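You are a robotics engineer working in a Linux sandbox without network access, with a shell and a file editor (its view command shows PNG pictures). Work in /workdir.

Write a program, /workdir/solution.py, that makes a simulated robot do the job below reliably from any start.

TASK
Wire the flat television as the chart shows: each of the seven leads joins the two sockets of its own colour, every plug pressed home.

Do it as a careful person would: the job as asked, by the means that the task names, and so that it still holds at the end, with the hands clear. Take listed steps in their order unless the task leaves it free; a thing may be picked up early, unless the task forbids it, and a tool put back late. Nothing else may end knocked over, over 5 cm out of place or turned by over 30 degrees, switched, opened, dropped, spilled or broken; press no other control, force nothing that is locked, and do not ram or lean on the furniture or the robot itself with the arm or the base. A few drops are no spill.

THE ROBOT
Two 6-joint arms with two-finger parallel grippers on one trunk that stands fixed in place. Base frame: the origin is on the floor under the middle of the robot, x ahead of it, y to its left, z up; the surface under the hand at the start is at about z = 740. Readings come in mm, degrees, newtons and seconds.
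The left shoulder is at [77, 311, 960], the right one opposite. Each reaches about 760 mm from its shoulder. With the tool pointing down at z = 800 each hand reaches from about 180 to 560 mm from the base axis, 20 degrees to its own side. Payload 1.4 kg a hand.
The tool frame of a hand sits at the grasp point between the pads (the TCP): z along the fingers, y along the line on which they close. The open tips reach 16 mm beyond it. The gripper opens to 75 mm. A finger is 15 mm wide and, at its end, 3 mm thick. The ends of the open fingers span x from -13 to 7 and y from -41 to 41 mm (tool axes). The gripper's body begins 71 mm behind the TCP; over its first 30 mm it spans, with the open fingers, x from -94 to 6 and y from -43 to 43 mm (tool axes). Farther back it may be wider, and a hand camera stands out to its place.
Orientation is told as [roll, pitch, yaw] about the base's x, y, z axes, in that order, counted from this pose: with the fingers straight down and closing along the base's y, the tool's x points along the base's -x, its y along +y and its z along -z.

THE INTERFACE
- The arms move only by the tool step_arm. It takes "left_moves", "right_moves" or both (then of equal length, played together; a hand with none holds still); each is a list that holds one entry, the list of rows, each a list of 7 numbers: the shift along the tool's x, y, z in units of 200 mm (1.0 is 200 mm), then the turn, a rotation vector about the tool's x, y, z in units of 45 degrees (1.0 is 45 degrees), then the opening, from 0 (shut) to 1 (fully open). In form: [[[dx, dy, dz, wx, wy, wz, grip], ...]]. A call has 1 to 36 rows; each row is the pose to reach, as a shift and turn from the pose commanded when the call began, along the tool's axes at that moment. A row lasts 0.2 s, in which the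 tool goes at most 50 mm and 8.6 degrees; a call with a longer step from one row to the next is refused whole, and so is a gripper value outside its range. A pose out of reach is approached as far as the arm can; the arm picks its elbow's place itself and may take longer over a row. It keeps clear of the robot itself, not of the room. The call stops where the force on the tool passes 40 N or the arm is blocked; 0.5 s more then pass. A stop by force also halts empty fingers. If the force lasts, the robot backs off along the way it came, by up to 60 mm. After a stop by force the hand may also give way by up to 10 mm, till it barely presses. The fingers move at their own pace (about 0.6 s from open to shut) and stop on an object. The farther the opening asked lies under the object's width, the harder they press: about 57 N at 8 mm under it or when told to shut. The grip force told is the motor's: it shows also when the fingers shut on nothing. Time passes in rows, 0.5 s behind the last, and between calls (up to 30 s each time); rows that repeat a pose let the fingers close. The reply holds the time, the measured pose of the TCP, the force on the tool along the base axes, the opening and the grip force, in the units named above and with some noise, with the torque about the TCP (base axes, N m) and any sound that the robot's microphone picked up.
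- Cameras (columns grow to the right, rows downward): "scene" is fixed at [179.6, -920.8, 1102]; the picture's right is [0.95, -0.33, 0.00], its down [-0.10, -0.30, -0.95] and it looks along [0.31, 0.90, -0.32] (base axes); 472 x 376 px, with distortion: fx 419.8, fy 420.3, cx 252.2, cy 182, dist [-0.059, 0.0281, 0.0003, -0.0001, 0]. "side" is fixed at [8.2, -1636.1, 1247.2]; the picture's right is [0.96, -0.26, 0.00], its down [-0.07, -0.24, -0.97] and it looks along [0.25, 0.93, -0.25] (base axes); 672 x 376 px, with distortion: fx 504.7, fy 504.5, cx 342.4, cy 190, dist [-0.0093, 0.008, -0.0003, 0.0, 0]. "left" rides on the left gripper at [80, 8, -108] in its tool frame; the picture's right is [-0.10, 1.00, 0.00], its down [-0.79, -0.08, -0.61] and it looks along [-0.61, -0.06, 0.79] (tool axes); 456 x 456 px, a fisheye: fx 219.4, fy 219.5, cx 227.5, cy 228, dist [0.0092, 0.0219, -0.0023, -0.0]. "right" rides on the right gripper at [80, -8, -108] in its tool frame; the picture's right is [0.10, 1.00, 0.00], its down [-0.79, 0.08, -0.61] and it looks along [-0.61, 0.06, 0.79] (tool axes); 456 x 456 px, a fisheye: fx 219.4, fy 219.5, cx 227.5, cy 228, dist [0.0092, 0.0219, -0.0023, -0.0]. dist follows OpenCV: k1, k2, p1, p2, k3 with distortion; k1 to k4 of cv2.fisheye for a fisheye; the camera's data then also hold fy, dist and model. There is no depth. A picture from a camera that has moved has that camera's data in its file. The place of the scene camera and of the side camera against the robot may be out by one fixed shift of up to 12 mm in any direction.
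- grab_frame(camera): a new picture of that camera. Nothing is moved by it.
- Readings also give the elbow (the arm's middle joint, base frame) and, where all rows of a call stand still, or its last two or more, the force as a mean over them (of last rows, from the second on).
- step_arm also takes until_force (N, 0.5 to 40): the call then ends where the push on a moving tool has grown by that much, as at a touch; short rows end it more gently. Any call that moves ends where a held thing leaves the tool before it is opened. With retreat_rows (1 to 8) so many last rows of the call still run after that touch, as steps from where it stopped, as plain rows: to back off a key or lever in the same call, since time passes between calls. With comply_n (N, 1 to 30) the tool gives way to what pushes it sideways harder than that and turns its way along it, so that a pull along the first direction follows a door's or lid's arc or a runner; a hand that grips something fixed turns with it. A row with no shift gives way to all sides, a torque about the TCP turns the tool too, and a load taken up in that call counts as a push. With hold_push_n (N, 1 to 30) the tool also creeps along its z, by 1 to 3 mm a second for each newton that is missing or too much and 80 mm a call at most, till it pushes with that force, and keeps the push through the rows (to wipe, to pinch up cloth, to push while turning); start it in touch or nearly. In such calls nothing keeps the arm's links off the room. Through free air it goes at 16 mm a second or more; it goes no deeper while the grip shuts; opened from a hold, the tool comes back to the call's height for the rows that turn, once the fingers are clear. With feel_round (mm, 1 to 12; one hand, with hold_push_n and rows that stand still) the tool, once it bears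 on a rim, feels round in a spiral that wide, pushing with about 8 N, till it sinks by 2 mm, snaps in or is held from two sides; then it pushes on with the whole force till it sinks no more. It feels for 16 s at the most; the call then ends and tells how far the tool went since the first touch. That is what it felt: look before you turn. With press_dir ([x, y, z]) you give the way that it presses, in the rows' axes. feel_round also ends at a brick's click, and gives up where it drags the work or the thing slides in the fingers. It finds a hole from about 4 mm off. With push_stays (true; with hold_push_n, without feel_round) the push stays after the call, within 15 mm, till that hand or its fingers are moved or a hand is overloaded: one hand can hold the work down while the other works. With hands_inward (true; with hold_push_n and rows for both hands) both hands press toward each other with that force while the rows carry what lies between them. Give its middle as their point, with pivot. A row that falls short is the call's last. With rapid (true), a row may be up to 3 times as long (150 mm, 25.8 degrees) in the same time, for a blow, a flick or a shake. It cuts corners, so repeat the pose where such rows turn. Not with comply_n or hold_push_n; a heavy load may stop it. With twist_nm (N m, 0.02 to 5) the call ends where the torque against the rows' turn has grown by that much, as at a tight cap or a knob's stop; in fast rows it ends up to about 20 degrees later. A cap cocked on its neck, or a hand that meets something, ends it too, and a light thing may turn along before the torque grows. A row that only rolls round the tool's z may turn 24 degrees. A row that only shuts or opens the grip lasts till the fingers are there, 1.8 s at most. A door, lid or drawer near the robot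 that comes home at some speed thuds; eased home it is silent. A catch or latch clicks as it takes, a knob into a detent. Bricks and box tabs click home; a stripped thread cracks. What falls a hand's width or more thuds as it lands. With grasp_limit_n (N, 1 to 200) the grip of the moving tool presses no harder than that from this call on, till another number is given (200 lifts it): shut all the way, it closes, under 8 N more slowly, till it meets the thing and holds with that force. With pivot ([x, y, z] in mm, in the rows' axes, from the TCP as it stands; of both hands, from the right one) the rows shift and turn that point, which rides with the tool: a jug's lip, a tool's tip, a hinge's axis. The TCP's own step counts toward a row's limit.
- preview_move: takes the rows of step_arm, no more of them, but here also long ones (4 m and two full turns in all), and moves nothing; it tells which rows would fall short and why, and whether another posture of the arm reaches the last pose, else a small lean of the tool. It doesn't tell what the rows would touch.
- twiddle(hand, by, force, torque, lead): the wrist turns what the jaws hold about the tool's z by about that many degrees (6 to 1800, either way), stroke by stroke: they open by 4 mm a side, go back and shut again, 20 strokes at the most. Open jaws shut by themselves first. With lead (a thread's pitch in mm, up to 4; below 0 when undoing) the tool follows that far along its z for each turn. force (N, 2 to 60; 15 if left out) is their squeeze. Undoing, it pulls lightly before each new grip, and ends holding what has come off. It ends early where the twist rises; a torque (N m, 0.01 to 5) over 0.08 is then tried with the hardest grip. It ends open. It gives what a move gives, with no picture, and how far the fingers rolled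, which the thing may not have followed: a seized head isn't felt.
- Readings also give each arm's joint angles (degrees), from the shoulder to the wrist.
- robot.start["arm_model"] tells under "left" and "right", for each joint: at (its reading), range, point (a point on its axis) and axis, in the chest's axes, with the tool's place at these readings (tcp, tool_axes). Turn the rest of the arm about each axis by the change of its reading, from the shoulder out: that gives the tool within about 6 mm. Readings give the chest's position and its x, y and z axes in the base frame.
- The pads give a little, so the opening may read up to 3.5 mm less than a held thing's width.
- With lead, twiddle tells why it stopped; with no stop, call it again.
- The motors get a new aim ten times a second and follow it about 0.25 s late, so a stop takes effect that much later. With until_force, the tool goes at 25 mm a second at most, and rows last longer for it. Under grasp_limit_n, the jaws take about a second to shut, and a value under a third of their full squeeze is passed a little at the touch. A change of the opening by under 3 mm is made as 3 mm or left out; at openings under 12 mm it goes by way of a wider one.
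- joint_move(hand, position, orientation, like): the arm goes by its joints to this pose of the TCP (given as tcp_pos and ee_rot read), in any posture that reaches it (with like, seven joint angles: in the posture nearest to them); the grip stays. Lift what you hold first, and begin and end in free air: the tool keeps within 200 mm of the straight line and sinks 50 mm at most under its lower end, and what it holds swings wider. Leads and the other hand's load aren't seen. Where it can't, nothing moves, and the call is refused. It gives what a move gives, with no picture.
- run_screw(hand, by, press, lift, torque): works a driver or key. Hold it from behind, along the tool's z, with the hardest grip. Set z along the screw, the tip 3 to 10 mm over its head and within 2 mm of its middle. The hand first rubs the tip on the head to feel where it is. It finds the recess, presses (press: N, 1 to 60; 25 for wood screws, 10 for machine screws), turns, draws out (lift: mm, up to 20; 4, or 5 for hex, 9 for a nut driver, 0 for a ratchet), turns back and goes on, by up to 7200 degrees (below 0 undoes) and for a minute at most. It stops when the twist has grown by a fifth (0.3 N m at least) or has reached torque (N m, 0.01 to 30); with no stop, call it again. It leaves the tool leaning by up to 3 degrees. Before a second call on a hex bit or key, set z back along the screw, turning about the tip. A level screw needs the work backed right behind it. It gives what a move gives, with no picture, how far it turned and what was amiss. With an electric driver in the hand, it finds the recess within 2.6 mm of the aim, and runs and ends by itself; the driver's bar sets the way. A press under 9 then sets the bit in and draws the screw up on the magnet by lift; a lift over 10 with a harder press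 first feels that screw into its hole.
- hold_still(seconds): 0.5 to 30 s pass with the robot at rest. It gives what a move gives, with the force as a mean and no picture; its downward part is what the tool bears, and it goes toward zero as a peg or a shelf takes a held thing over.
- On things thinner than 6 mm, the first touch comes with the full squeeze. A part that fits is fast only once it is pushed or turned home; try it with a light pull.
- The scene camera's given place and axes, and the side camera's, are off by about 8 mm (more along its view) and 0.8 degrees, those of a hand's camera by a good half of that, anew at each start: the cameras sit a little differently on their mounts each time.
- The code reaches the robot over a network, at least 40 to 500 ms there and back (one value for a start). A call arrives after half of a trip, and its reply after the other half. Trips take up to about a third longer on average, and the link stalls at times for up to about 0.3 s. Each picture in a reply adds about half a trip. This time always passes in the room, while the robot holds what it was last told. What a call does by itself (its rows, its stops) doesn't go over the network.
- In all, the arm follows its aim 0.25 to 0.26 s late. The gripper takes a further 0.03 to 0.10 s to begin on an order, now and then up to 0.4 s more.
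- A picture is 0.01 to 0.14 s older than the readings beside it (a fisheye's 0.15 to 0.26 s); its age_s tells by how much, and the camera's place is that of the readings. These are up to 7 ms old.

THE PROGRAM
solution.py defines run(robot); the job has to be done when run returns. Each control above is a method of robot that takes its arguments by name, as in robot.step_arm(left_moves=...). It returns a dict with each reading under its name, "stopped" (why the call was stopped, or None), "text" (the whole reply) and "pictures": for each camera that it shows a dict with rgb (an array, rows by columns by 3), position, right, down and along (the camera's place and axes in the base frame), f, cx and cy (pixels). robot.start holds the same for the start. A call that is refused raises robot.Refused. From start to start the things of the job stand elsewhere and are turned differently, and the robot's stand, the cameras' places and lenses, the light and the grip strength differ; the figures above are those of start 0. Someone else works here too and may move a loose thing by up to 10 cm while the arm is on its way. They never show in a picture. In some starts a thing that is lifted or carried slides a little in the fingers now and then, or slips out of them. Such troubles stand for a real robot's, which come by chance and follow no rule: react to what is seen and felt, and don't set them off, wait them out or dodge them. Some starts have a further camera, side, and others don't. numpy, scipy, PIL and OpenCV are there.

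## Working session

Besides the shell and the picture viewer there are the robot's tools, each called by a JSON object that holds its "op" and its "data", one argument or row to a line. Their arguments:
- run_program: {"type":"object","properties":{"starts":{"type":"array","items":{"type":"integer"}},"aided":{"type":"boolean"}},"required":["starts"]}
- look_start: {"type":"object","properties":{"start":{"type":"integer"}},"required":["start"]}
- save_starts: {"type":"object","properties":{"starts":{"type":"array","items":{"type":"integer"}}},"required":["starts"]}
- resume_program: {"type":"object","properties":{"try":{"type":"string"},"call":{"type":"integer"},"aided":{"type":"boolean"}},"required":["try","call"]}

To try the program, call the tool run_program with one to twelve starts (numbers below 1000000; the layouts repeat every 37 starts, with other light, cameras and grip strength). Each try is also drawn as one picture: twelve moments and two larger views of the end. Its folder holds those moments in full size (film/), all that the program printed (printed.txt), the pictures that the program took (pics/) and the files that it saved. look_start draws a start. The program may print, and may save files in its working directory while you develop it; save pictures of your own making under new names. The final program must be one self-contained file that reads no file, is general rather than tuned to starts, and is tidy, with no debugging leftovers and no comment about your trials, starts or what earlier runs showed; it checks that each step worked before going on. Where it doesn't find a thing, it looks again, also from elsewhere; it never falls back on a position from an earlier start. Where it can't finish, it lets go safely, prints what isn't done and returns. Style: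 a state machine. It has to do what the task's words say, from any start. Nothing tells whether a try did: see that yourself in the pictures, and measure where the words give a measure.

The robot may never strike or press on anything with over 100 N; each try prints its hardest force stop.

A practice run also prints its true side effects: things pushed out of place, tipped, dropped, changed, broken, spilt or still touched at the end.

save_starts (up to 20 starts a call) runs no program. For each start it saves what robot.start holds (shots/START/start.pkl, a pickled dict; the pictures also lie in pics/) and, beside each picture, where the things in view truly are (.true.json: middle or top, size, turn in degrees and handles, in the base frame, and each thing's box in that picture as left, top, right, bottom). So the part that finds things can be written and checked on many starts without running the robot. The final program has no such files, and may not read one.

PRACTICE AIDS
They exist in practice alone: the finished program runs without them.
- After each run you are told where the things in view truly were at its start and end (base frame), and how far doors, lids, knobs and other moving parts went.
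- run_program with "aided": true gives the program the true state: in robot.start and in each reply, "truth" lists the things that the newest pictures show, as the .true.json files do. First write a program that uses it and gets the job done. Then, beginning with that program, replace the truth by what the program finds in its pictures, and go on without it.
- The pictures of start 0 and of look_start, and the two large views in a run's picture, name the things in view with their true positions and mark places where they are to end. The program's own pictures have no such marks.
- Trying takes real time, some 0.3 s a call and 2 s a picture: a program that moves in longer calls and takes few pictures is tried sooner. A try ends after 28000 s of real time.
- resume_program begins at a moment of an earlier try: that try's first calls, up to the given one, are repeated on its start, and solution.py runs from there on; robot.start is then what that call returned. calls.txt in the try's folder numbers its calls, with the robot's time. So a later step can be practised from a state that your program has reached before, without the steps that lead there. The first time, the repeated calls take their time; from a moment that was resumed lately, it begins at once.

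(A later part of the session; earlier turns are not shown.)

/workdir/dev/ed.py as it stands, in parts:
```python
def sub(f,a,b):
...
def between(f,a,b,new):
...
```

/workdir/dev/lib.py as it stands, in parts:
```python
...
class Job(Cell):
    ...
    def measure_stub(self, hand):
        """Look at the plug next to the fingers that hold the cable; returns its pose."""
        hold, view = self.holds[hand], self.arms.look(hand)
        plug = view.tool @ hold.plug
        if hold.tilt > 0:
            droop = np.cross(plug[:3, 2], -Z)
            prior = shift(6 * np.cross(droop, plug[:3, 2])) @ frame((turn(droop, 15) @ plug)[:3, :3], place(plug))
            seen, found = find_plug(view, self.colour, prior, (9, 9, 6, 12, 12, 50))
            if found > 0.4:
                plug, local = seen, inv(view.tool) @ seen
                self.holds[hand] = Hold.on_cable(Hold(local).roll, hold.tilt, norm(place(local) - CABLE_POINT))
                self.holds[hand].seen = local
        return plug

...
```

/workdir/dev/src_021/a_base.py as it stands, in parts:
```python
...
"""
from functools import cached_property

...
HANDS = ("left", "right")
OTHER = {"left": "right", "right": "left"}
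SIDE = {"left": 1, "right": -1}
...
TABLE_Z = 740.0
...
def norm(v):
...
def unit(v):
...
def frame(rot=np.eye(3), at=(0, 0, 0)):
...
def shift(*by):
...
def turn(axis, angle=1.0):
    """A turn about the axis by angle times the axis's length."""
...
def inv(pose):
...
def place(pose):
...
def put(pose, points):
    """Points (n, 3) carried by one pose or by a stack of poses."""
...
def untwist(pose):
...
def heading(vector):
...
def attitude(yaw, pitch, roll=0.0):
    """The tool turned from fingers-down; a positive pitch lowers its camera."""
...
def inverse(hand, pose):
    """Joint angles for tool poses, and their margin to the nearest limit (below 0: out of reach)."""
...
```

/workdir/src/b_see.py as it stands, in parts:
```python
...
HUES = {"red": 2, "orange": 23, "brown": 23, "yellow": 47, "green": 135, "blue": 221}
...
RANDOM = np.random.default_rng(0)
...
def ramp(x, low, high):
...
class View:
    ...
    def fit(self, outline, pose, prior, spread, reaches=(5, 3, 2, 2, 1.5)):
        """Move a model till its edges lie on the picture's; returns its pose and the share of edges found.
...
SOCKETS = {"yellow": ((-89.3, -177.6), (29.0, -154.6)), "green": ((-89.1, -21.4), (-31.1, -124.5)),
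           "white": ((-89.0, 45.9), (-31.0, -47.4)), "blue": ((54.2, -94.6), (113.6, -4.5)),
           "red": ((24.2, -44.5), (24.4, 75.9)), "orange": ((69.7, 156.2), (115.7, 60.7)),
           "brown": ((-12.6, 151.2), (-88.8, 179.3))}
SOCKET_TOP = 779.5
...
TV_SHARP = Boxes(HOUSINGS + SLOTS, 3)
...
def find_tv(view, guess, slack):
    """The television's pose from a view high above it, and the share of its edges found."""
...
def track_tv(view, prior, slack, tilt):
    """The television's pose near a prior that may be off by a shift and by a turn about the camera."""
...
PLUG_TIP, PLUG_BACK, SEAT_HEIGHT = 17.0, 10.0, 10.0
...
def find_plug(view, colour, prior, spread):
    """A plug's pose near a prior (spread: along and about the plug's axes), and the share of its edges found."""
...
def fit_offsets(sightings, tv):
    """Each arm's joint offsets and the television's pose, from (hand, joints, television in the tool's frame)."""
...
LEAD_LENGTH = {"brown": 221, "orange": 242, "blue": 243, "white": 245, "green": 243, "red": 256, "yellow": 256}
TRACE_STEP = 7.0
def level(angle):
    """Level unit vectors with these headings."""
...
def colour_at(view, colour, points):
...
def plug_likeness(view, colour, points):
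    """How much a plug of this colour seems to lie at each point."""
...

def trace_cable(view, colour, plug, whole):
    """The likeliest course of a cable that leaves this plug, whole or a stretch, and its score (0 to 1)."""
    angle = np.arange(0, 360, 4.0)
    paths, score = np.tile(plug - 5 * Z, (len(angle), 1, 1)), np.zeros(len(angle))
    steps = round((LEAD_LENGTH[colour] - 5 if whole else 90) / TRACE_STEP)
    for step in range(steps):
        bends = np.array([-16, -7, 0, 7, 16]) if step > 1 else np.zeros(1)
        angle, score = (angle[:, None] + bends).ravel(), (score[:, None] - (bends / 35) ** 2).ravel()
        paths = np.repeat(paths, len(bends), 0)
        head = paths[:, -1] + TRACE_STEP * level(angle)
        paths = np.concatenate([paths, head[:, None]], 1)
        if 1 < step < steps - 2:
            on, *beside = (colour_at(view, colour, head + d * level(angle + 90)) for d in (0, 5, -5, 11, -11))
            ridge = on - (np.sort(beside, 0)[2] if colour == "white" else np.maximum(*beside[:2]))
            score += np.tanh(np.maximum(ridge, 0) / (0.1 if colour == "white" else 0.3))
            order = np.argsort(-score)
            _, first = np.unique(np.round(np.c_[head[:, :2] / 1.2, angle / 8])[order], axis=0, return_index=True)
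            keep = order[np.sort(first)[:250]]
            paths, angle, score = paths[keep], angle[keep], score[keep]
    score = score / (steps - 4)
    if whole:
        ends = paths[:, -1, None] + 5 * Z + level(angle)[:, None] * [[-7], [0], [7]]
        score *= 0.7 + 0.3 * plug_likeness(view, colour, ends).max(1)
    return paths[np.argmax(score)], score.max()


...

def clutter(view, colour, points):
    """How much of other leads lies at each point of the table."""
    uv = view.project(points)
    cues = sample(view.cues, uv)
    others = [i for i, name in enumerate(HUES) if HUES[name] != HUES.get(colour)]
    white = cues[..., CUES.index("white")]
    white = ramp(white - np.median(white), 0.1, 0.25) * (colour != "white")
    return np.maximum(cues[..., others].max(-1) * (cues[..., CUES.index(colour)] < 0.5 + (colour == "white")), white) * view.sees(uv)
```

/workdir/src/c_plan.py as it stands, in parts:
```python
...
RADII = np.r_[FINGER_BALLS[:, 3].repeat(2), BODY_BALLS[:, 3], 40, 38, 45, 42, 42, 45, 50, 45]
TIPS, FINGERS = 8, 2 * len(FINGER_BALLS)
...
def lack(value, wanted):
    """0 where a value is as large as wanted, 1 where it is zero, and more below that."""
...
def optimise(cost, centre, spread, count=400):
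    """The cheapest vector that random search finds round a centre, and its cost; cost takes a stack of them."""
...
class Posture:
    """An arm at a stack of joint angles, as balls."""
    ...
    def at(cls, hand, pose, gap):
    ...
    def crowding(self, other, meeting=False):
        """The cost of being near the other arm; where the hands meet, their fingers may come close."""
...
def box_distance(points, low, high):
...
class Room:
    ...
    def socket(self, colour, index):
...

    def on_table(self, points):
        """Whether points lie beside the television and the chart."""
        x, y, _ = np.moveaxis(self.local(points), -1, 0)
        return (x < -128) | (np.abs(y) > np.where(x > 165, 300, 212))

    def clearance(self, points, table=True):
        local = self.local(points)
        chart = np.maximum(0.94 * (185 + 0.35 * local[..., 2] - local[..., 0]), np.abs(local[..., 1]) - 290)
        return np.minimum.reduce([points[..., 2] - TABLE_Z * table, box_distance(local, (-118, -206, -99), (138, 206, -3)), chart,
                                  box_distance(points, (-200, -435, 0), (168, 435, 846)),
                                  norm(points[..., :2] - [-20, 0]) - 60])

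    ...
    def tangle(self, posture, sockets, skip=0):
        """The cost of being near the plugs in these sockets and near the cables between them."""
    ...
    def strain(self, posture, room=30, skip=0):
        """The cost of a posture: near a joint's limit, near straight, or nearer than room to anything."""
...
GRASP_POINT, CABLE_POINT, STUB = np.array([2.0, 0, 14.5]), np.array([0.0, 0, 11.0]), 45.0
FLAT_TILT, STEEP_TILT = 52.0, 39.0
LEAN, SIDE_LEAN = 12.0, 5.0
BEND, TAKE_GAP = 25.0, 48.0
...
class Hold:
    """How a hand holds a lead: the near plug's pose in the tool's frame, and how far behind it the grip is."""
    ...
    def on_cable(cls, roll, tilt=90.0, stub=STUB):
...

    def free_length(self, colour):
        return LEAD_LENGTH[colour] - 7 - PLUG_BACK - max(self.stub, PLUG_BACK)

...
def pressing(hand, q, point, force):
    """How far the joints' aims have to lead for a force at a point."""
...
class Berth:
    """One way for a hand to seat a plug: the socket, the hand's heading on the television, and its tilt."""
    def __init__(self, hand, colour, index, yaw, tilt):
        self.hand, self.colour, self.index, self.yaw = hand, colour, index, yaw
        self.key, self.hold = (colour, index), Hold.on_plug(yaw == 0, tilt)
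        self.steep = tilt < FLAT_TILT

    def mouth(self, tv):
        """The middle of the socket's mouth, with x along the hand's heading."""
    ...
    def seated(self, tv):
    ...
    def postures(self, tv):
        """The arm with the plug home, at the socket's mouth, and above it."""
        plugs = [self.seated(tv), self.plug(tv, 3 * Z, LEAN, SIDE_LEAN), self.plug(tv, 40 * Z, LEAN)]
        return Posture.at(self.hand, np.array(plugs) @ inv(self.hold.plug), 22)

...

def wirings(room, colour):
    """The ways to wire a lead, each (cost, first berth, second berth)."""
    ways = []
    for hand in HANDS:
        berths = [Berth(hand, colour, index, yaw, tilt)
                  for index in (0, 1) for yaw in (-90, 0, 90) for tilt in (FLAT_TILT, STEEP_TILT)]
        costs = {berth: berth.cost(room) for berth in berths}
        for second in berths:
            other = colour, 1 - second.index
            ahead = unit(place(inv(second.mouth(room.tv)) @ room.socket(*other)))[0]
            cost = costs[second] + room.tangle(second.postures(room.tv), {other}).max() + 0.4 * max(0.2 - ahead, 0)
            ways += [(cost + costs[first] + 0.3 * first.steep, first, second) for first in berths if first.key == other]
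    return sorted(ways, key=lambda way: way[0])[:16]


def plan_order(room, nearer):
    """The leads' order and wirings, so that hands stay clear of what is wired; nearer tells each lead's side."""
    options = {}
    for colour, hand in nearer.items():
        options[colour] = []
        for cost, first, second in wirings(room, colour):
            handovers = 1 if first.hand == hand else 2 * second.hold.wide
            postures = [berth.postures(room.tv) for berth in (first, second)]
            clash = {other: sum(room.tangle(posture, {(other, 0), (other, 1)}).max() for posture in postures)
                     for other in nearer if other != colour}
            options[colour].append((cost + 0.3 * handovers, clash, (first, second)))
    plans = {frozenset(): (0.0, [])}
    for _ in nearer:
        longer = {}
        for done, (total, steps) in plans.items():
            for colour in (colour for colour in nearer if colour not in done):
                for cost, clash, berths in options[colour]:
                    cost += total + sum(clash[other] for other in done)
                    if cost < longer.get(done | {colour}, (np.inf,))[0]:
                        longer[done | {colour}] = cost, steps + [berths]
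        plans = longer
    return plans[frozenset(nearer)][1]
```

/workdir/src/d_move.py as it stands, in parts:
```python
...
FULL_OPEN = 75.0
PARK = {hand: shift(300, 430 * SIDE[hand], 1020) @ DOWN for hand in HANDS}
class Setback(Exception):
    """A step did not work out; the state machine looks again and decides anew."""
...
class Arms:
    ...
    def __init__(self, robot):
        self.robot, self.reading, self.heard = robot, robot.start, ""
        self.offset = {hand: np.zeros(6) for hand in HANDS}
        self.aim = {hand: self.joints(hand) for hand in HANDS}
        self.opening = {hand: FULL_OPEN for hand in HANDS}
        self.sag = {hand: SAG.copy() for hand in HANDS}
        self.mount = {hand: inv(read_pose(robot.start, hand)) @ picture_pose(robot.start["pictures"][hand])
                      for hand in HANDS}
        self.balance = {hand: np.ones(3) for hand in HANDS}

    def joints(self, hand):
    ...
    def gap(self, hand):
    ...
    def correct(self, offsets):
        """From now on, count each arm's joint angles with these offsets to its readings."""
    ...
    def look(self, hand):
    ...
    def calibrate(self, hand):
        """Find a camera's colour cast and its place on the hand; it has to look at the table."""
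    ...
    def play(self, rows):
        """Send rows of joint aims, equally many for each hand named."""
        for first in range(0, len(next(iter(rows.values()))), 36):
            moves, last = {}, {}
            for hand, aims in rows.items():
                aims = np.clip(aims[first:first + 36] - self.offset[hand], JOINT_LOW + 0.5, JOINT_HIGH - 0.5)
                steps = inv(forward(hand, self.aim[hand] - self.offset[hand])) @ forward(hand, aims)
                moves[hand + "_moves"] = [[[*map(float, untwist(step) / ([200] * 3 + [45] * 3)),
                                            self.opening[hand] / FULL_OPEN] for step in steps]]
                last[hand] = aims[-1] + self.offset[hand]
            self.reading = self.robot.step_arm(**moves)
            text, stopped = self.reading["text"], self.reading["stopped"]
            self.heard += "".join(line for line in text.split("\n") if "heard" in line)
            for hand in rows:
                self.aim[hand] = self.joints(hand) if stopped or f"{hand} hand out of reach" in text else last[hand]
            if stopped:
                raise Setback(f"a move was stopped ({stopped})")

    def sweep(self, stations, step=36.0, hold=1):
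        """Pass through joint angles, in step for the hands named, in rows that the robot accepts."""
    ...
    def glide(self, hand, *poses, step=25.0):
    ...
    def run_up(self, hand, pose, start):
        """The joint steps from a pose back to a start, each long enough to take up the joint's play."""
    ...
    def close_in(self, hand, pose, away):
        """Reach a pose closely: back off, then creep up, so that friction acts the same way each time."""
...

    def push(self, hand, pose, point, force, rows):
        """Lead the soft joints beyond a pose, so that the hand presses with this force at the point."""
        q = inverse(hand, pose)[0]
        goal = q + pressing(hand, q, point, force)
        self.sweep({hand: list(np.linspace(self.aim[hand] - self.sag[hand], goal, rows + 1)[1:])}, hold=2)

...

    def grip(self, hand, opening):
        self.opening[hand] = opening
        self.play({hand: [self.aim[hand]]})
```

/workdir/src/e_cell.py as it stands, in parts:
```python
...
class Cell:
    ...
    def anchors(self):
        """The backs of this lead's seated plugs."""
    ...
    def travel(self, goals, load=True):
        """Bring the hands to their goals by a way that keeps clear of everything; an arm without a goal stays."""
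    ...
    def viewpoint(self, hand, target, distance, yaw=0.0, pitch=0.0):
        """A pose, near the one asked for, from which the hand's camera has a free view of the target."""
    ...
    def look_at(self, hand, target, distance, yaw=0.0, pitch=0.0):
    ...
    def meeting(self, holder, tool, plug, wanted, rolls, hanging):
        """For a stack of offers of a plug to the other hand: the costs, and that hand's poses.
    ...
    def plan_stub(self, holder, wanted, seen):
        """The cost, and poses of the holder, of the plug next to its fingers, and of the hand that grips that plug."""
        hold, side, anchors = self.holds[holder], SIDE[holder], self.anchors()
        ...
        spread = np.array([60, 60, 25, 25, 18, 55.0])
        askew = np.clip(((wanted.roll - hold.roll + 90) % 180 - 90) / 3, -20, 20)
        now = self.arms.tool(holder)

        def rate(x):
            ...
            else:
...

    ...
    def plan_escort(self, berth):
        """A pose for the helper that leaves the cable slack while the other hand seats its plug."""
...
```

View /workdir/v/a.png

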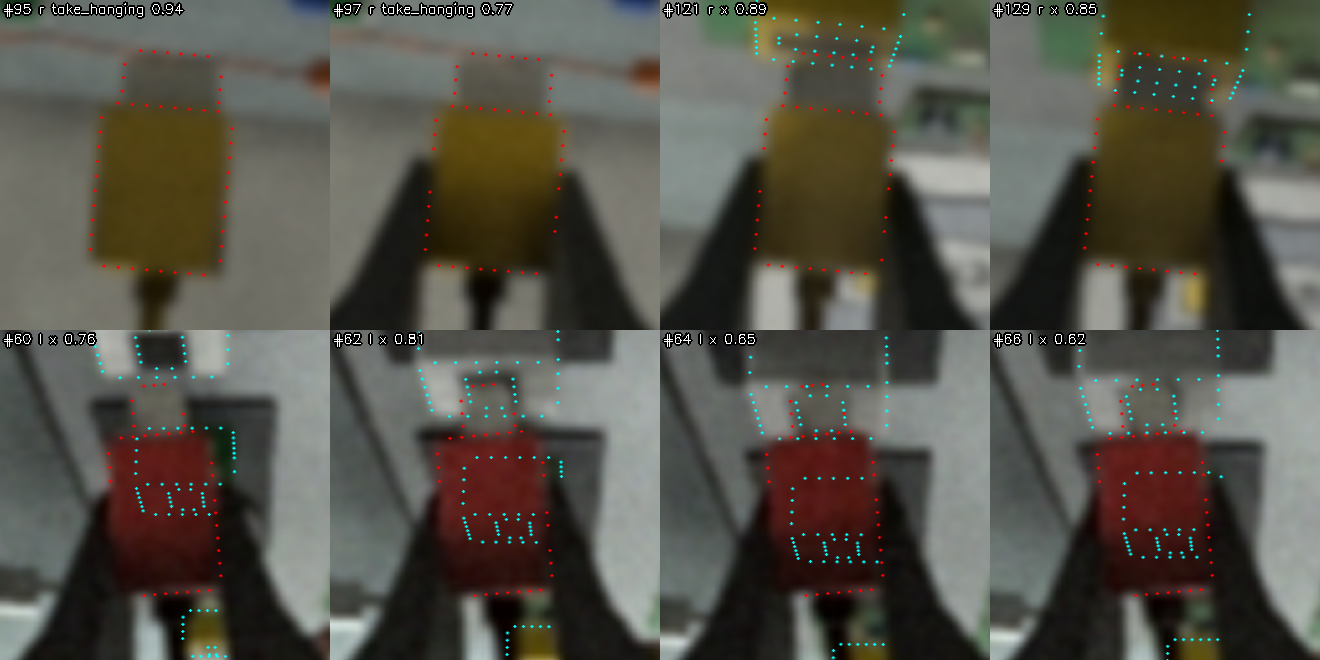

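```bash
cd /workdir; df -h . | tail -1; cp -r src dev/src_023; cd dev; python - <<'E'
from ed import *
# ---- seeing
between('b_see.py','def trace_cable(','def clutter(','''def flat_ground(points):
    return points * [1, 1, 0] + TABLE_Z * Z


def trace_cable(view, colour, plug, whole, ground):
    """The likeliest course of a cable that leaves this plug, whole or a stretch, and its score (0 to 1)."""
    angle = np.arange(0, 360, 4.0)
    paths, score = np.tile(plug - 5 * Z, (len(angle), 1, 1)), np.zeros(len(angle))
    steps = round((LEAD_LENGTH[colour] - 5 if whole else 90) / TRACE_STEP)
    for step in range(steps):
        bends = np.array([-16, -7, 0, 7, 16]) if step > 1 else np.zeros(1)
        angle, score = (angle[:, None] + bends).ravel(), (score[:, None] - (bends / 35) ** 2).ravel()
        paths = np.repeat(paths, len(bends), 0)
        head = ground(paths[:, -1] + TRACE_STEP * level(angle)) + 4 * Z
        paths = np.concatenate([paths, head[:, None]], 1)
        if 1 < step < steps - 2:
            on, *beside = (colour_at(view, colour, head + d * level(angle + 90)) for d in (0, 5, -5, 11, -11))
            ridge = on - (np.sort(beside, 0)[2] if colour == "white" else np.maximum(*beside[:2]))
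            score += np.tanh(np.maximum(ridge, 0) / (0.1 if colour == "white" else 0.3))
            order = np.argsort(-score)
            _, first = np.unique(np.round(np.c_[head[:, :2] / 1.2, angle / 8])[order], axis=0, return_index=True)
            keep = order[np.sort(first)[:250]]
            paths, angle, score = paths[keep], angle[keep], score[keep]
    score = score / (steps - 4)
    if whole:
        ends = paths[:, -1, None] + 5 * Z + level(angle)[:, None] * [[-7], [0], [7]]
        score *= 0.7 + 0.3 * plug_likeness(view, colour, ends).max(1)
    return paths[np.argmax(score)], score.max()


def find_lead(view, colour, allowed, ground=flat_ground, whole=True):
    """A lying lead's course from a plug on, and its score.

    allowed(points) tells where it may lie, and ground(points) sets points down on what lies under them.
    """
    grid = np.stack(np.meshgrid(np.arange(130, 800, 3.0), np.arange(-700, 740, 3.0), 0, indexing="ij"), -1)
    grid = ground(grid[:, :, 0]) + 9 * Z
    smooth = ndimage.uniform_filter(colour_at(view, colour, grid), 3)
    spots = grid[(smooth > ndimage.uniform_filter(smooth, 13) + 0.06) & allowed(grid)]
    likeness = plug_likeness(view, colour, spots)
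    best = None, 0.0
    for _ in range(5):
        if likeness.max(initial=0) < 0.3:
            break
        near = norm(spots - spots[np.argmax(likeness)])
        plug = np.average(spots[near < 16], 0, likeness[near < 16] ** 3)
        path, score = trace_cable(view, colour, plug, whole, ground)
        score *= (0.6 + 0.4 * likeness.max()) * (allowed(path).mean() if whole else 1)
        best = max(best, (path, score), key=lambda found: found[1])
        likeness = likeness * (near > 20)
    return best


''')
# ---- planning
between('c_plan.py','    def on_table(','    def clearance(','''    def off_tv(self, points):
        """How far points lie beside the television, seen from above."""
        return box_distance(self.local(points)[..., :2], (-118, -206), (138, 206))

    def on_table(self, points):
        """Whether points lie beside the television and the chart."""
        x, y, _ = np.moveaxis(self.local(points), -1, 0)
        return (self.off_tv(points) > 4) & ((x < 165) | (np.abs(y) > 300)) & (points[..., 0] < 800)

    def ground(self, points):
        """Points set down on the table or the television, as a cable drapes over the two."""
        return flat_ground(points) + (SOCKET_TOP - 13 - TABLE_Z) * ramp(self.off_tv(points), 45, 5)[..., None] * Z

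''')
sub('c_plan.py','LEAN, SIDE_LEAN = 12.0, 5.0','LEAN, SIDE_LEAN = 14.0, 12.0')
sub('c_plan.py','self.plug(tv, 3 * Z, LEAN, SIDE_LEAN), self.plug(tv, 40 * Z, LEAN)]','self.plug(tv, 3 * Z, LEAN), self.plug(tv, 40 * Z, LEAN)]')
sub('c_plan.py','''        self.steep = tilt < FLAT_TILT
''','''        self.steep = tilt < FLAT_TILT
        self.name = hand, self.key, yaw, self.steep
''')
sub('c_plan.py','''    def free_length(self, colour):''','''    def askew(self, wanted):
        """How far the plug is turned about its axis against the way that it is wanted."""
        return (wanted.roll - self.roll + 90) % 180 - 90

    def awkwardness(self, wanted):
        """The cost of taking the plug next to this grip on the cable in the way that it is wanted."""
        hidden = self.tilt < 0 or not 33 < self.stub < 68
        return 2.0 * hidden + np.square(max(abs(self.askew(wanted)) - 35, 0) / 35)

    def free_length(self, colour):''')
between('c_plan.py','def wirings(room','    plans = {frozenset','''def wirings(room, colour):
    """The ways to wire a lead from the cheapest on, each (cost, first berth, second berth)."""
    ways = []
    for hand in HANDS:
        berths = [Berth(hand, colour, index, yaw, tilt)
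                  for index in (0, 1) for yaw in (-90, 0, 90) for tilt in (FLAT_TILT, STEEP_TILT)]
        costs = {berth: berth.cost(room) for berth in berths}
        for second in (berth for berth in berths if berth.key not in room.seated):
            other = colour, 1 - second.index
            ahead = unit(place(inv(second.mouth(room.tv)) @ room.socket(*other)))[0]
            cost = costs[second] + room.tangle(second.postures(room.tv), {other}).max() + 0.4 * max(0.2 - ahead, 0)
            ways += [(cost + costs[first] + 0.3 * first.steep, first, second) for first in berths if first.key == other]
    return sorted(ways, key=lambda way: way[0])


def hand_overs(picker, first, second):
    """How often a lead is likely to change hands between being picked up and its first plug being seated."""
    return 1 if first.hand == picker else 2 * (first if first.steep else second).hold.wide


def plan_order(room, nearer):
    """The leads' order, so that the hands stay clear of what is wired; nearer tells each lead's side."""
    options = {}
    for colour, hand in nearer.items():
        options[colour] = []
        for cost, first, second in wirings(room, colour)[:16]:
            postures = [berth.postures(room.tv) for berth in (first, second)]
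            clash = {other: sum(room.tangle(posture, {(other, 0), (other, 1)}).max() for posture in postures)
                     for other in nearer if other != colour}
            options[colour].append((cost + 0.3 * hand_overs(hand, first, second), clash))
''')
sub('c_plan.py','for cost, clash, berths in options[colour]:','for cost, clash in options[colour]:')
sub('c_plan.py','cost, steps + [berths]','cost, steps + [colour]')
# ---- moving
between('d_move.py','    def push(','    def grip(','''    def push(self, hand, *stages):
        """Lead the soft joints beyond poses, so that the hand presses; a stage is (pose, point, force, rows)."""
        aims = [self.aim[hand] - self.sag[hand]]
        for pose, point, force, rows in stages:
            q = inverse(hand, pose)[0]
            aims += list(np.linspace(aims[-1], q + pressing(hand, q, point, force), rows + 1)[1:])
        self.sweep({hand: aims[1:]}, hold=2)

''')
sub('e_cell.py','askew = np.clip(((wanted.roll - hold.roll + 90) % 180 - 90) / 3, -20, 20)','askew = np.clip(hold.askew(wanted) / 3, -20, 20)')
E
cat ed.py; cat > ../src/f_job.py <<'E'
# ---------------------------------------------------------------- the job

CABLE_GAP, NARROW_GAP, WIDE_GAP = (0.25, 4.5), (10.5, 13.6), (13.6, 16.8)
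TIP_PINCH_GAP = 2.15
BLUR_DEPTH = 4.0
MOST_SETBACKS, SETBACKS_PER_TURN = 24, 8

# Each go at a socket: how far behind and beside the slot's middle the tip lands, and how far the plug leans.
LANDINGS = ((3.2, 2.6, LEAN), (3.2, 2.2, LEAN + 3), (0.7, 2.6, LEAN + 3), (5.5, 2.6, LEAN + 6),
            (3.2, 3.5, LEAN + 6), (-1.0, 2.6, LEAN), (3.2, 1.5, LEAN), (7.0, 2.6, LEAN + 3))


class Job(Cell):
    """The state machine: each state is a method that does one step, checks it, and returns the next state."""

    def __init__(self, robot):
        super().__init__(robot)
        self.order, self.lies, self.wiring, self.seen_tv = [], {}, None, None
        self.setbacks, self.swaps, self.grudges = Counter(), Counter(), Counter()
        self.failed, self.in_a_row, self.inspections = None, 0, 0

    def run(self):
        state = self.survey
        while state:
            try:
                state, done = state(), state
                if done not in (self.decide, self.recover):
                    self.in_a_row = 0
            except (Setback, self.arms.robot.Refused) as setback:
                print(f"{self.colour or 'start'}, {state.__name__}: {setback}")
                self.setbacks[self.colour] += 1
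                self.failed, self.in_a_row = state, self.in_a_row + 1
                state = self.recover if self.in_a_row < 12 else None
        missing = [colour for colour in SOCKETS if not self.wired(colour)]
        print(f"Not wired: {', '.join(missing)}." if missing else "All seven leads are wired.")

    def wired(self, colour):
        return {(colour, 0), (colour, 1)} <= self.room.seated

    # ---- looking round and deciding

    def survey(self):
        """Calibrate cameras and arms on the television, find the leads, and settle their order."""
        arms, room = self.arms, self.room
        for hand in HANDS:
            arms.home(hand)
        for hand in HANDS:
            arms.grip(hand, FULL_OPEN)
            for x in (330, 420, 500):
                if arms.calibrate(hand):
                    break
                self.look_at(hand, (x, 480 * SIDE[hand], TABLE_Z), 330)
        sightings = []
        for hand in HANDS:
            side = SIDE[hand]
            for yaw, pitch, distance, aside in ((0, 5, 360, 0), (-45, 20, 270, 0), (15, 0, 250, 70), (-90, 25, 230, -50),
                                                (-85, 45, 190, 0)):
                known = any(seen[0] == hand for seen in sightings)
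                view = self.look_at(hand, put(room.tv, [(0, aside * side, 0)])[0], distance, yaw * side, pitch)
                tv, found = find_tv(view, room.tv, 15 if known else 80)
                if found > 0.6:
                    sightings.append((hand, arms.joints(hand) - arms.offset[hand], inv(view.tool) @ tv))
                    offsets, room.tv = fit_offsets(sightings, tv)
                    arms.correct(offsets)
        if min(sum(seen[0] == hand for seen in sightings) for hand in HANDS) < 3:
            raise Setback("the television was not seen well enough")
        scores = dict.fromkeys(SOCKETS, 0.45)
        for x in (330, 520):
            middle = place(room.tv)[1]
            self.travel({hand: self.viewpoint(hand, (x, middle + 340 * SIDE[hand], TABLE_Z), 360) for hand in HANDS})
            for view in [arms.look(hand) for hand in HANDS]:
                for colour in (colour for colour in SOCKETS if scores[colour] < 0.9):
                    path, score = find_lead(view, colour, room.on_table)
                    if score > scores[colour]:
                        scores[colour], self.lies[colour] = score, path.mean(0)
        self.order = plan_order(room, {colour: self.picker(colour) for colour in SOCKETS})
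        return self.decide

    def nearer(self, point):
        return "left" if point[1] > place(self.room.tv)[1] else "right"

    def picker(self, colour):
        return self.nearer(self.lies[colour]) if colour in self.lies else None

    def decide(self):
        """Choose the lead, the way to wire it and the next step, from what is seated and what is held."""
        if any(not hold.stub for hold in self.holds.values()):
            return self.seat if len(self.holds) == 2 or self.anchors() else self.hand_over
        if not self.holds:
            waiting = [colour for colour in self.order if not self.wired(colour) and self.setbacks[colour] < MOST_SETBACKS]
            if not waiting:
                self.colour = None
                return self.inspect
            self.colour = min(waiting, key=lambda colour: self.setbacks[colour] // SETBACKS_PER_TURN)
        choices = [(cost + effort + self.grudges[first.name] + self.grudges[second.name], step, (first, second))
                   for cost, first, second in wirings(self.room, self.colour) for effort, step in self.steps(first, second)]
        _, step, self.wiring = min(choices, key=lambda choice: choice[0])
        return step

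    def steps(self, first, second):
        """The steps that lead on to this wiring, each with the effort that is still to come."""
        swap, hold = 0.3 + 0.15 * self.swaps[self.colour], self.holds.get(OTHER[first.hand])
        if first.key in self.room.seated:
            if hold:
                return [(hold.awkwardness(second.hold), self.take_stub)]
            return [] if self.holds else [(0, self.unplug)]
        if not self.holds:
            return [(swap * hand_overs(self.picker(self.colour), first, second), self.fetch)]
        if not hold:
            return [(swap, self.hand_over)]
        berth, step = (first, self.take_stub) if first.steep else (second, self.take_hanging)
        return [(hold.awkwardness(berth.hold), step), (2 * swap, self.hand_over)]

    def berth(self):
        return next(berth for berth in self.wiring if berth.key not in self.room.seated)

    # ---- fetching a lead

    def locate(self):
        """Find the lead at hand; returns the hand on that side, its view, the lead's course, and the ground under it."""
        room, colour, best = self.room, self.colour, (0.0,)
        beside = [flat_ground(np.array([x, place(room.tv)[1] + side * y, 0]))
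                  for y in (300, 480) for x in (320, 520) for side in (1, -1)]
        spots = [*beside, *put(room.tv, [(0, 90, 0), (0, -90, 0)])]
        if colour in self.lies:
            spots = sorted([self.lies[colour], *spots], key=lambda spot: norm(spot - self.lies[colour]))
        alike = put(room.tv, [(*xy, 0) for name, pair in SOCKETS.items() if HUES.get(name) == HUES.get(colour) for xy in pair])

        def anywhere(points):
            free = norm(points[..., None, :] - alike).min(-1) > 17
            return free & (room.on_table(points) | (room.off_tv(points) < 40))

        for count, spot in enumerate(spots):
            hand = self.nearer(spot)
            self.arms.opening[hand] = FULL_OPEN
            view = self.look_at(hand, room.ground(spot), 320)
            searches = [(room.on_table, flat_ground)] + [(anywhere, room.ground)] * bool(room.off_tv(spot) < 20)
            for allowed, ground in searches:
                path, score = find_lead(view, colour, allowed, ground)
                best = max(best, (score, hand, view, path, ground), key=lambda found: found[0])
            if best[0] > max(0.82 - 0.04 * count, 0.5):
                break
        if best[0] < 0.35:
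            raise Setback("the lead was not found")
        self.lies[colour] = best[3].mean(0)
        return best[1:]

    def plan_pick(self, hand, view, path):
        """The best grip on a lying cable near the plug at the start of its course: cost, tool pose and hold."""
        room, (first, second) = self.room, self.wiring
        step, flip, pitch = (a.ravel() for a in np.meshgrid(np.arange(5, 10), (0, 180), np.arange(-24, 37, 6.0)))
        yaw = heading(path[step + 1] - path[step - 1]) + flip
        corner = np.clip(pitch / 2, -5, 5)[:, None] * X + 15.5 * Z
        tool = shift(path[step] - 4 * Z) @ attitude(yaw, pitch) @ shift(-corner)
        holds = [Hold.on_cable(90, 90 + p - f, s * TRACE_STEP) for s, f, p in zip(step, flip, pitch)]
        wanted = (first if first.steep else second).hold
        swaps = np.array([1 if hand == first.hand else 2 * (hold.awkwardness(wanted) > 0.5) for hold in holds])
        posture = Posture.at(hand, tool, 20)
        footprint = put(shift(path[step]) @ turn(Z, yaw), [(x, y, 0) for x in (-9, -3, 3, 9) for y in range(-15, 16, 3)])
        beside_tv = (room.clearance(posture.balls, False) - RADII).min(-1)
        beside_sockets = posture.distance(put(room.tv, [(*xy, -5) for pair in SOCKETS.values() for xy in pair]), 11)
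        cost = (room.strain(posture, 12, FINGERS) + room.strain(Posture.at(hand, shift(0, 0, 60) @ tool, 20))
                + 3 * lack(np.where(room.off_tv(path[step]) < 0, beside_sockets, beside_tv), 6)
                + 1.5 * np.tanh(clutter(view, self.colour, footprint).sum(-1) / 2) + 0.3 * swaps
                + np.square(pitch / 40) + np.square((step * TRACE_STEP - STUB) / 35)
                + 0.1 * self.in_a_row * RANDOM.normal(size=len(step)))
        best = np.argmin(cost)
        return cost[best], tool[best], holds[best], path

    def fetch(self):
        """Pinch the lead's cable just behind a plug and lift it."""
        arms = self.arms
        hand, view, whole, ground = self.locate()
        picks = [(*self.plan_pick(hand, view, path), hand) for path in (whole, whole[::-1]) for hand in HANDS]
        cost, tool, hold, whole, hand = min(picks, key=lambda pick: pick[0])
        if cost > 6:
            raise Setback("the lead lies out of reach")
        arms.opening[hand] = 20
        self.travel({hand: shift(0, 0, 70) @ tool, OTHER[hand]: PARK[OTHER[hand]]})
        away = arms.run_up(hand, tool, shift(0, 0, 20) @ tool)
        arms.close_in(hand, shift(0, 0, 35) @ tool, away)
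        view = arms.look(hand)
        if hold.tilt > 0:
            path, score = find_lead(view, self.colour, lambda points: norm(points - whole[0]) < 28, ground, False)
        else:
            path, score = find_lead(view, self.colour, lambda points: norm(points - whole[0]) < 28, ground, False)
        if score < 0.4:
            raise Setback("the lead is no longer there")
        _, tool, hold, _ = self.plan_pick(hand, view, path)
        arms.close_in(hand, shift(0, 0, 3) @ tool, away)
        arms.push(hand, (shift(0, 0, -1) @ tool, place(tool), -7 * Z, 3))
        arms.grip(hand, 0)
        arms.glide(hand, shift(0, 0, 5) @ tool, shift(0, 0, 25) @ tool, step=12)
        if not CABLE_GAP[0] < arms.gap(hand) < (TIP_PINCH_GAP if self.in_a_row < 2 else CABLE_GAP[1]):
            arms.glide(hand, shift(0, 0, 6) @ tool)
            arms.grip(hand, 20)
            raise Setback("the cable is not well between the fingers")
        self.holds[hand] = hold
        over = (whole[-1] - whole[0]) * [0.55, 0.55, 0] + 230 * Z

        def lifted(x):
            return shift(x[:, :3] + over + place(tool)) @ attitude(heading(-tool[:3, 0]), x[:, 3])

        def cost(x):
            return self.room.strain(Posture.at(hand, lifted(x), 2)) + np.square(x / [200, 200, 60, 150]).sum(-1)

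        x, _ = optimise(cost, np.zeros(4), np.array([50, 50, 15, 20.0]), 100)
        self.travel({hand: lifted(x[None])[0]}, load=False)
        self.measure_stub(hand)
        return self.decide

    def measure_stub(self, hand):
        """Look at the plug next to the fingers that hold the cable; returns its pose."""
        hold = self.holds[hand]
        plug = self.arms.tool(hand) @ hold.plug
        if hold.tilt > 0:
            view, droop = self.arms.look(hand), np.cross(plug[:3, 2], -Z)
            prior = shift(6 * np.cross(droop, plug[:3, 2])) @ frame((turn(droop, 15) @ plug)[:3, :3], place(plug))
            seen, found = find_plug(view, self.colour, prior, (9, 9, 6, 12, 12, 50))
            if found <= 0.4:
                seen, found = find_plug(view, self.colour, prior, (16, 16, 12, 25, 25, 50))
            if found > 0.4:
                plug, local = seen, inv(view.tool) @ seen
                self.holds[hand] = Hold.on_cable(Hold(local).roll, hold.tilt, norm(place(local) - CABLE_POINT))
                self.holds[hand].seen = local
        return plug

    # ---- from hand to hand

    def spot(self, hand, plug, *spreads):
        """The plug's pose in a new picture, sought as widely as the first spread that finds it."""
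        view = self.arms.look(hand)
        for spread in spreads:
            seen, found = find_plug(view, self.colour, plug, spread)
            if found > 0.4:
                return seen
        raise Setback("the plug is not where it should be")

    def meet(self, holder, wanted, hanging):
        """Bring the hands together till the free one is just short of its grip; returns the plug's pose."""
        arms, hand, seen = self.arms, OTHER[holder], None
        arms.opening[hand] = TAKE_GAP
        for _ in range(5):
            cost, tool, plug, goal = (self.plan_hanging if hanging else self.plan_stub)(holder, wanted, seen)
            if cost > 4:
                break
            self.travel({holder: tool, hand: goal @ shift(0, 0, -70)})
            arms.robot.hold_still(seconds=1.5)
            if hanging:
                plug = self.spot(hand, plug, (18, 18, 18, 14, 14, 60), (30, 30, 30, 25, 25, 60))
            else:
                plug = self.measure_stub(holder)
            goal = shift(place(plug) - place(goal @ wanted.plug)) @ goal @ shift(0, 0, -40)
            if Posture.at(hand, goal, TAKE_GAP).crowding(self.posture(holder), True) < 1 < inverse(hand, goal)[1]:
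                arms.glide(hand, goal)
                near, wide = (9, 9, 6, 6, 6, 20), (9, 9, 6, 12, 12, 60)
                plug = self.spot(hand, plug, wide if hanging or self.in_a_row else near, (16, 16, 14, 18, 18, 60))
            reach, goal = self.grasp_pose(hand, wanted, plug, hanging)
            if reach < cost + 1 and norm(untwist(inv(arms.tool(hand)) @ goal)[3:]) < 40:
                return plug
            seen = inv(arms.tool(holder)) @ plug
        raise Setback("the hands cannot meet at the plug")

    def grasp_pose(self, hand, wanted, plug, hanging):
        holder = OTHER[hand]
        costs, poses = self.meeting(holder, self.arms.tool(holder)[None], plug[None], wanted, range(-24, 25, 4), hanging)
        return costs[0], poses[0]

    def take(self, hand, wanted, hanging):
        """Steer the open fingers to a grip on, or just behind, a plug that the other hand offers, and shut them."""
        arms = self.arms
        plug = self.meet(OTHER[hand], wanted, hanging)
        goal = self.grasp_pose(hand, wanted, plug, hanging)[1]
        tolerance, rest = np.array([4, 5, 2.5] if wanted.stub else [2, 3, 2]), place(plug)
        for back in (30, 14, 0, 0, 0, 0):
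            better = self.grasp_pose(hand, wanted, plug, hanging)[1]
            if back and norm(untwist(inv(goal) @ better)[3:]) < 30:
                goal = better
            if back or norm(place(plug) - rest) < 9:
                rest = place(plug)
            elif hanging:
                # The gripper's body has met the cable; laid flatter, it stands back from it.
                goal = goal @ turn(Y, -3)
            goal = shift(rest - place(goal @ wanted.plug)) @ goal
            if inverse(hand, goal)[1] < 2:
                raise Setback("the plug is out of reach")
            arms.close_in(hand, goal @ shift(0, 0, -back), arms.run_up(hand, goal, goal @ shift(0, 0, -16)))
            # From close by, the camera sees the plug square on, which hardly shows its tilt.
            tilts = (6, 0.7 + back / 10)[::1 if wanted.wide else -1]
            plug = self.spot(hand, plug, (6, 6, 5, *tilts, 12 + back / 2), (12, 12, 9, 9, 9, 30))
            local = inv(arms.tool(hand)) @ plug
            miss = norm((place(local) - place(wanted.plug)) / tolerance)
            if not back and miss < 1.2:
                break
        if miss > 3.5:
            raise Setback("the plug gives way to the fingers")
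        arms.grip(hand, 0)
        low, high = CABLE_GAP if wanted.stub else WIDE_GAP if wanted.wide else NARROW_GAP
        if low < arms.gap(hand) < high:
            if wanted.stub:
                self.holds[hand] = Hold.on_cable(Hold(local).roll)
                return
            self.holds[hand] = Hold(local)
            if self.measure_grasp(hand, arms.look(hand), wanted, 1.0):
                return
        self.let_go(hand, TAKE_GAP)
        raise Setback("the grip did not close well")

    def measure_grasp(self, hand, view, wanted, doubt):
        """Find how the plug sits in the fingers; returns whether it can be seated like that.

        Its distance from the camera and its tilt show poorly, so they only change as far as they are in doubt.
        """
        hold, tilt = self.holds[hand], doubt ** 2 / 3
        spread = (doubt, 0.5, 2, 0.7, tilt, 0.7) if wanted.wide else (0.5, doubt, 2, tilt, 0.7, 0.7)
        prior = shift(place(hold.plug) * [1, 0, 1]) @ turn(Y, hold.tilt) @ turn(Z, 0 if wanted.wide else 90)
        plug, found = find_plug(view, self.colour, view.tool @ prior, spread)
        if doubt < 1 and (found < 0.3 or norm(place(plug) - place(view.tool @ prior)) > 2):
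            return self.measure_grasp(hand, view, wanted, 3.0)
        if found < 0.25:
            return False
        self.holds[hand] = hold = Hold(inv(view.tool) @ plug)
        error = place(inv(wanted.plug) @ hold.plug)
        slack = 0 if doubt == 1 else 3
        return -4 - slack < error[2] < 6 + slack and norm(error[:2]) < 7 + slack and abs(hold.tilt - wanted.tilt) < 13 + 2 * slack

    def let_go(self, hand, opening):
        """Open a hand and draw it back."""
        self.holds.pop(hand, None)
        self.arms.grip(hand, opening)
        tool = self.arms.tool(hand)
        self.arms.glide(hand, tool @ shift(0, 0, -20), tool @ shift(0, 0, -45), step=15)

    def hand_over(self):
        """The free hand pinches the cable above the hanging plug; a hand that only held the cable lets go."""
        (holder, hold), = self.holds.items()
        first, second = self.wiring
        self.take(OTHER[holder], Hold.on_cable((first if first.steep and hold.stub else second).hold.roll), True)
        self.swaps[self.colour] += 1
        if hold.stub:
            self.let_go(holder, 24)
        self.measure_stub(OTHER[holder])
        return self.decide

    def take_hanging(self):
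        """The inserter takes the plug that hangs from the helper."""
        berth = self.berth()
        self.take(berth.hand, berth.hold, True)
        return self.decide

    def take_stub(self):
        """The inserter takes the plug next to the helper's fingers, and the helper lets go."""
        berth = self.berth()
        self.take(berth.hand, berth.hold, False)
        self.let_go(OTHER[berth.hand], 10)
        return self.decide

    # ---- seating a plug

    def track(self, hand):
        """Take a picture close to the television, and find the television in it anew."""
        view = self.arms.look(hand)
        tv, found = view.fit(TV_SHARP.outline, self.seen_tv, self.seen_tv, [10, 10, 10, 3, 3, 3], (6, 4, 3, 2, 2, 1.5))
        if found < 0.5:
            tv, found = max((tv, found), track_tv(view, self.room.tv, 5, 1.2), key=lambda fit: fit[1])
        if found < 0.35:
            raise Setback("the sockets cannot be made out")
        self.seen_tv = tv
        return view

    def sight(self, berth):
        """Look at the held plug and its socket; returns the tip's place at the mouth.

        How far off the tip is, is the least certain; so also the height at which it shows over the slot's middle.
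        """
        view = self.track(berth.hand)
        if not self.measure_grasp(berth.hand, view, berth.hold, 0.05):
            raise Setback("the plug has shifted in the fingers")
        tip = put(view.tool @ self.holds[berth.hand].plug, [PLUG_TIP * Z])[0]
        # Blur makes the plug look smaller, and so farther off against the sockets, than it is.
        self.seen_tv = shift(BLUR_DEPTH * unit(tip - view.eye)) @ self.seen_tv
        tip, eye = put(inv(berth.mouth(self.seen_tv)), [tip, view.eye])
        return tip, tip[2] - tip[0] * (tip - eye)[2] / (tip - eye)[0]

    def tool_for(self, berth, tip, lean=0.0, side=0.0):
        return berth.plug(self.seen_tv, tip, lean, side) @ inv(self.holds[berth.hand].plug)

    def bear(self, berth, *stages):
        """Press the tip through stages, each (place at the mouth, leans, force, rows)."""
        mouth = berth.mouth(self.seen_tv)
        self.arms.push(berth.hand, *((self.tool_for(berth, np.array(tip, float), *leans), put(mouth, [tip])[0],
                                      mouth[:3, :3] @ force, rows) for tip, leans, force, rows in stages))

    def land(self, berth, aim, leans):
        """Set the leaning plug's tip down on a point of the socket's mouth."""
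        tool = self.tool_for(berth, aim, *leans)
        away = self.arms.run_up(berth.hand, tool, shift(0, 0, 10) @ tool)
        for _ in range(4):
            self.arms.close_in(berth.hand, self.tool_for(berth, aim + 7 * Z, *leans), away)
            if norm((self.sight(berth)[0] - aim - 7 * Z) / [3, 2.2, 3]) < 1:
                break
        self.arms.close_in(berth.hand, self.tool_for(berth, aim, *leans), away)

    def enter(self, berth, aim, leans):
        """Slide the tongue's low corner into a corner of the slot and stand the plug up; returns whether it is in."""
        side = np.sign(leans[1])
        across, along = ((8, 3 * side), (3, 8 * side)) if berth.hold.wide else ((3, 7 * side), (9, 2 * side))
        halfway = aim * ([0, 1, 0] if berth.hold.wide else [1, 0, 0])
        self.bear(berth, (aim, leans, (1, side, -6), 2), (halfway, leans, (*across, -8), 5),
                  (-1.5 * Z, leans, (*along, -10), 5), (-1.5 * Z, leans, (*along, -10), 1),
                  (-3 * Z, (0, 0), (0.6 * along[0], 0.5 * along[1], -13), 7))
        tip, height = self.sight(berth)
        return abs(tip[1]) < 1.6 and abs(tip[0]) < 5.5 and height < 0.8

    def press(self, berth):
        """Push the entered plug, rocking it a little, till it snaps; returns whether it is home."""
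        home = (SEAT_HEIGHT - PLUG_TIP) * Z
        for force, leans in ((22, (0, 0)), (27, (-4, 0)), (27, (4, 2)), (31, (0, -3)), (35, (0, 0))):
            if not self.arms.latched:
                self.bear(berth, (home, leans, (1.5, 0, -force), 4))
        self.bear(berth, (home, (0, 0), (0, 0, -4), 3), (home, (0, 0), (0, 0, -1), 1))
        tip, height = self.sight(berth)
        return abs(tip[1]) < 2 and abs(tip[0]) < 8 and height < (-3.5 if self.arms.latched else -6.2)

    def seat(self):
        """Bring the held plug to its socket and press it home."""
        arms, berth = self.arms, self.berth()
        hand, helper = berth.hand, OTHER[berth.hand]
        self.seen_tv, arms.latched = self.room.tv, False
        sides = sorted((SIDE_LEAN, -SIDE_LEAN), key=lambda side: self.room.strain(
            Posture.at(hand, self.tool_for(berth, 3 * Z, LEAN, side), 22), 10, FINGERS) - 1e-4 * side * berth.yaw)
        self.travel({hand: self.tool_for(berth, 35 * Z, LEAN, sides[0]),
                     helper: self.plan_escort(berth) if helper in self.holds else PARK[helper]})
        self.sight(berth)
        for count, (back, aside, lean) in enumerate(LANDINGS):
            side = sides[count % 3 == 2]
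            aim = np.array([-back, -aside * np.sign(side), 0.5])
            self.land(berth, aim, (lean, side))
            if (self.enter(berth, aim, (lean, side)) or arms.latched) and self.press(berth):
                self.room.seated.add(berth.key)
                self.let_go(hand, 26)
                return self.decide
            tool = arms.tool(hand)
            arms.glide(hand, tool, shift(0, 0, 12) @ tool, shift(0, 0, 24) @ tool, step=10)
        raise Setback("the plug does not go in")

    # ---- setbacks and the end

    def unplug(self):
        """Pull the lead's seated plug out again, as the way to get hold of its loose end."""
        arms, berth = self.arms, self.wiring[0]
        hand, self.seen_tv = berth.hand, self.room.tv
        arms.opening[hand] = 32
        tool = berth.seated(self.seen_tv) @ inv(berth.hold.plug)
        self.travel({hand: tool @ shift(0, 0, -55), OTHER[hand]: PARK[OTHER[hand]]})
        away = arms.run_up(hand, tool, tool @ shift(0, 0, -16))
        for back in (28, 10, 0):
            self.track(hand)
            tool = berth.seated(self.seen_tv) @ inv(berth.hold.plug) @ shift(2, 0, -3.5) @ shift(0, 0, 0)
            arms.close_in(hand, tool @ shift(0, 0, -back), away)
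        arms.grip(hand, 0)
        low, high = WIDE_GAP if berth.hold.wide else NARROW_GAP
        if low < arms.gap(hand) < high:
            tool = arms.tool(hand)
            for force in (16, 20, 24, 28, 32, 36):
                arms.push(hand, (tool, place(tool @ berth.hold.plug), force * Z, 3))
                if place(arms.tool(hand))[2] > place(tool)[2] + 25:
                    break
            arms.glide(hand, shift(0, 0, 60) @ tool)
            if place(arms.tool(hand))[2] > place(tool)[2] + 40 and low < arms.gap(hand):
                self.room.seated.discard(berth.key)
                self.holds[hand] = berth.hold
                self.measure_grasp(hand, arms.look(hand), berth.hold, 3.0)
                return self.decide
            arms.glide(hand, tool)
        self.let_go(hand, 32)
        raise Setback("the plug does not come out")

    def lay_down(self):
        """Put the held lead down on the table, on the side of the hand that holds it."""
        hand = max(self.holds, key=lambda hand: self.holds[hand].stub)
        if OTHER[hand] in self.holds:
            self.let_go(OTHER[hand], 26)
        y = place(self.room.tv)[1] + 290 * SIDE[hand]
        self.travel({hand: shift(500, y, 1010) @ attitude(0, 30), OTHER[hand]: PARK[OTHER[hand]]})
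        self.arms.glide(hand, *(shift(x, y, z) @ attitude(0, pitch)
                                for x, z, pitch in ((470, 910, 20), (400, 830, 10), (320, 765, 0))))
        self.let_go(hand, 26)
        self.lies[self.colour] = np.array([410, y, TABLE_Z])
        return self.decide

    def recover(self):
        """Take stock of what is still held and step back; the longer a step fails, the further back it starts again."""
        arms, failed = self.arms, self.failed
        if not self.order:
            return self.survey if self.in_a_row < 4 else self.finish
        for hand in HANDS:
            tool = arms.tool(hand)
            if hand in self.holds and arms.gap(hand) < CABLE_GAP[0]:
                del self.holds[hand]
                self.lies[self.colour] = self.room.ground(place(tool))
            if failed == self.seat and arms.latched and hand == self.berth().hand:
                self.room.seated.add(self.berth().key)
                self.let_go(hand, 26)
                return self.decide
            if hand not in self.holds and arms.opening[hand] < 20:
                arms.grip(hand, 26)
            if self.room.clearance(place(tool)) < 45:
                arms.glide(hand, shift(0, 0, 25) @ tool, shift(0, 0, 70) @ tool)
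            elif hand not in self.holds and failed not in (self.fetch, self.recover):
                arms.glide(hand, tool @ shift(0, 0, -45))
        if failed not in (self.fetch, self.recover, self.inspect):
            self.grudges[(self.wiring[0] if failed == self.unplug else self.berth()).name] += 0.25
        stuck = self.in_a_row >= 4 or self.setbacks[self.colour] >= MOST_SETBACKS
        for hand, hold in list(self.holds.items()):
            if not hold.stub and (failed == self.seat and self.in_a_row >= 2 or arms.gap(hand) < NARROW_GAP[0]):
                if len(self.holds) == 2 or self.anchors():
                    self.let_go(hand, TAKE_GAP)
                else:
                    stuck = True
        if stuck and self.holds:
            if not self.anchors():
                return self.lay_down
            self.let_go(next(iter(self.holds)), 26)
        return self.decide

    def inspect(self):
        """Look over all sockets once more."""
        for hand in HANDS:
            self.arms.opening[hand] = FULL_OPEN
            self.seen_tv = self.room.tv
            self.look_at(hand, put(self.room.tv, [(0, 80 * SIDE[hand], 0)])[0], 260)
        return self.finish

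    def finish(self):
        self.travel(PARK)
        return None


E
python - <<'E'
from ed import *
sub('a_base.py','from functools import','from collections import Counter\nfrom functools import')
sub('d_move.py','self.robot, self.reading, self.heard = robot, robot.start, ""','self.robot, self.reading, self.latched = robot, robot.start, False')
sub('d_move.py','''            self.heard += "".join(line for line in text.split("\\n") if "heard" in line)
''','''            heard = "".join(line for line in text.split("\\n") if "heard" in line)
            if "snap" in heard or "pop" in heard:
                self.latched = heard.rfind("snap") > heard.rfind("pop")
''')
sub('f_job.py','''        if hold.tilt > 0:
            path, score = find_lead(view, self.colour, lambda points: norm(points - whole[0]) < 28, ground, False)
        else:
            path, score = find_lead(view, self.colour, lambda points: norm(points - whole[0]) < 28, ground, False)
''','''        path, score = find_lead(view, self.colour, lambda points: norm(points - whole[0]) < 28, ground, False)
''')
sub('f_job.py',' @ inv(berth.hold.plug) @ shift(2, 0, -3.5) @ shift(0, 0, 0)',' @ inv(berth.hold.plug) @ shift(-2, 0, 3.5)')
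E
grep -h "heard" ../runs/*/log.txt | grep -o "heard[^']*" | sort | uniq -c
```

```text
/dev/vda        252G  2.8G   79G   4% /
def sub(f,a,b):
    f='/workdir/src/'+f if '/' not in f else f
    s=open(f).read(); assert s.count(a)==1,(f,a[:60],s.count(a)); open(f,'w').write(s.replace(a,b))
def between(f,a,b,new):
    f='/workdir/src/'+f if '/' not in f else f
    s=open(f).read(); assert s.count(a)==1,(f,a[:60],s.count(a)); i=s.index(a); j=s.index(b,i) if b else len(s); open(f,'w').write(s[:i]+new+s[j:])
      3 heard: snap
      1 heard: thud
      1 heard: thud, thud
```

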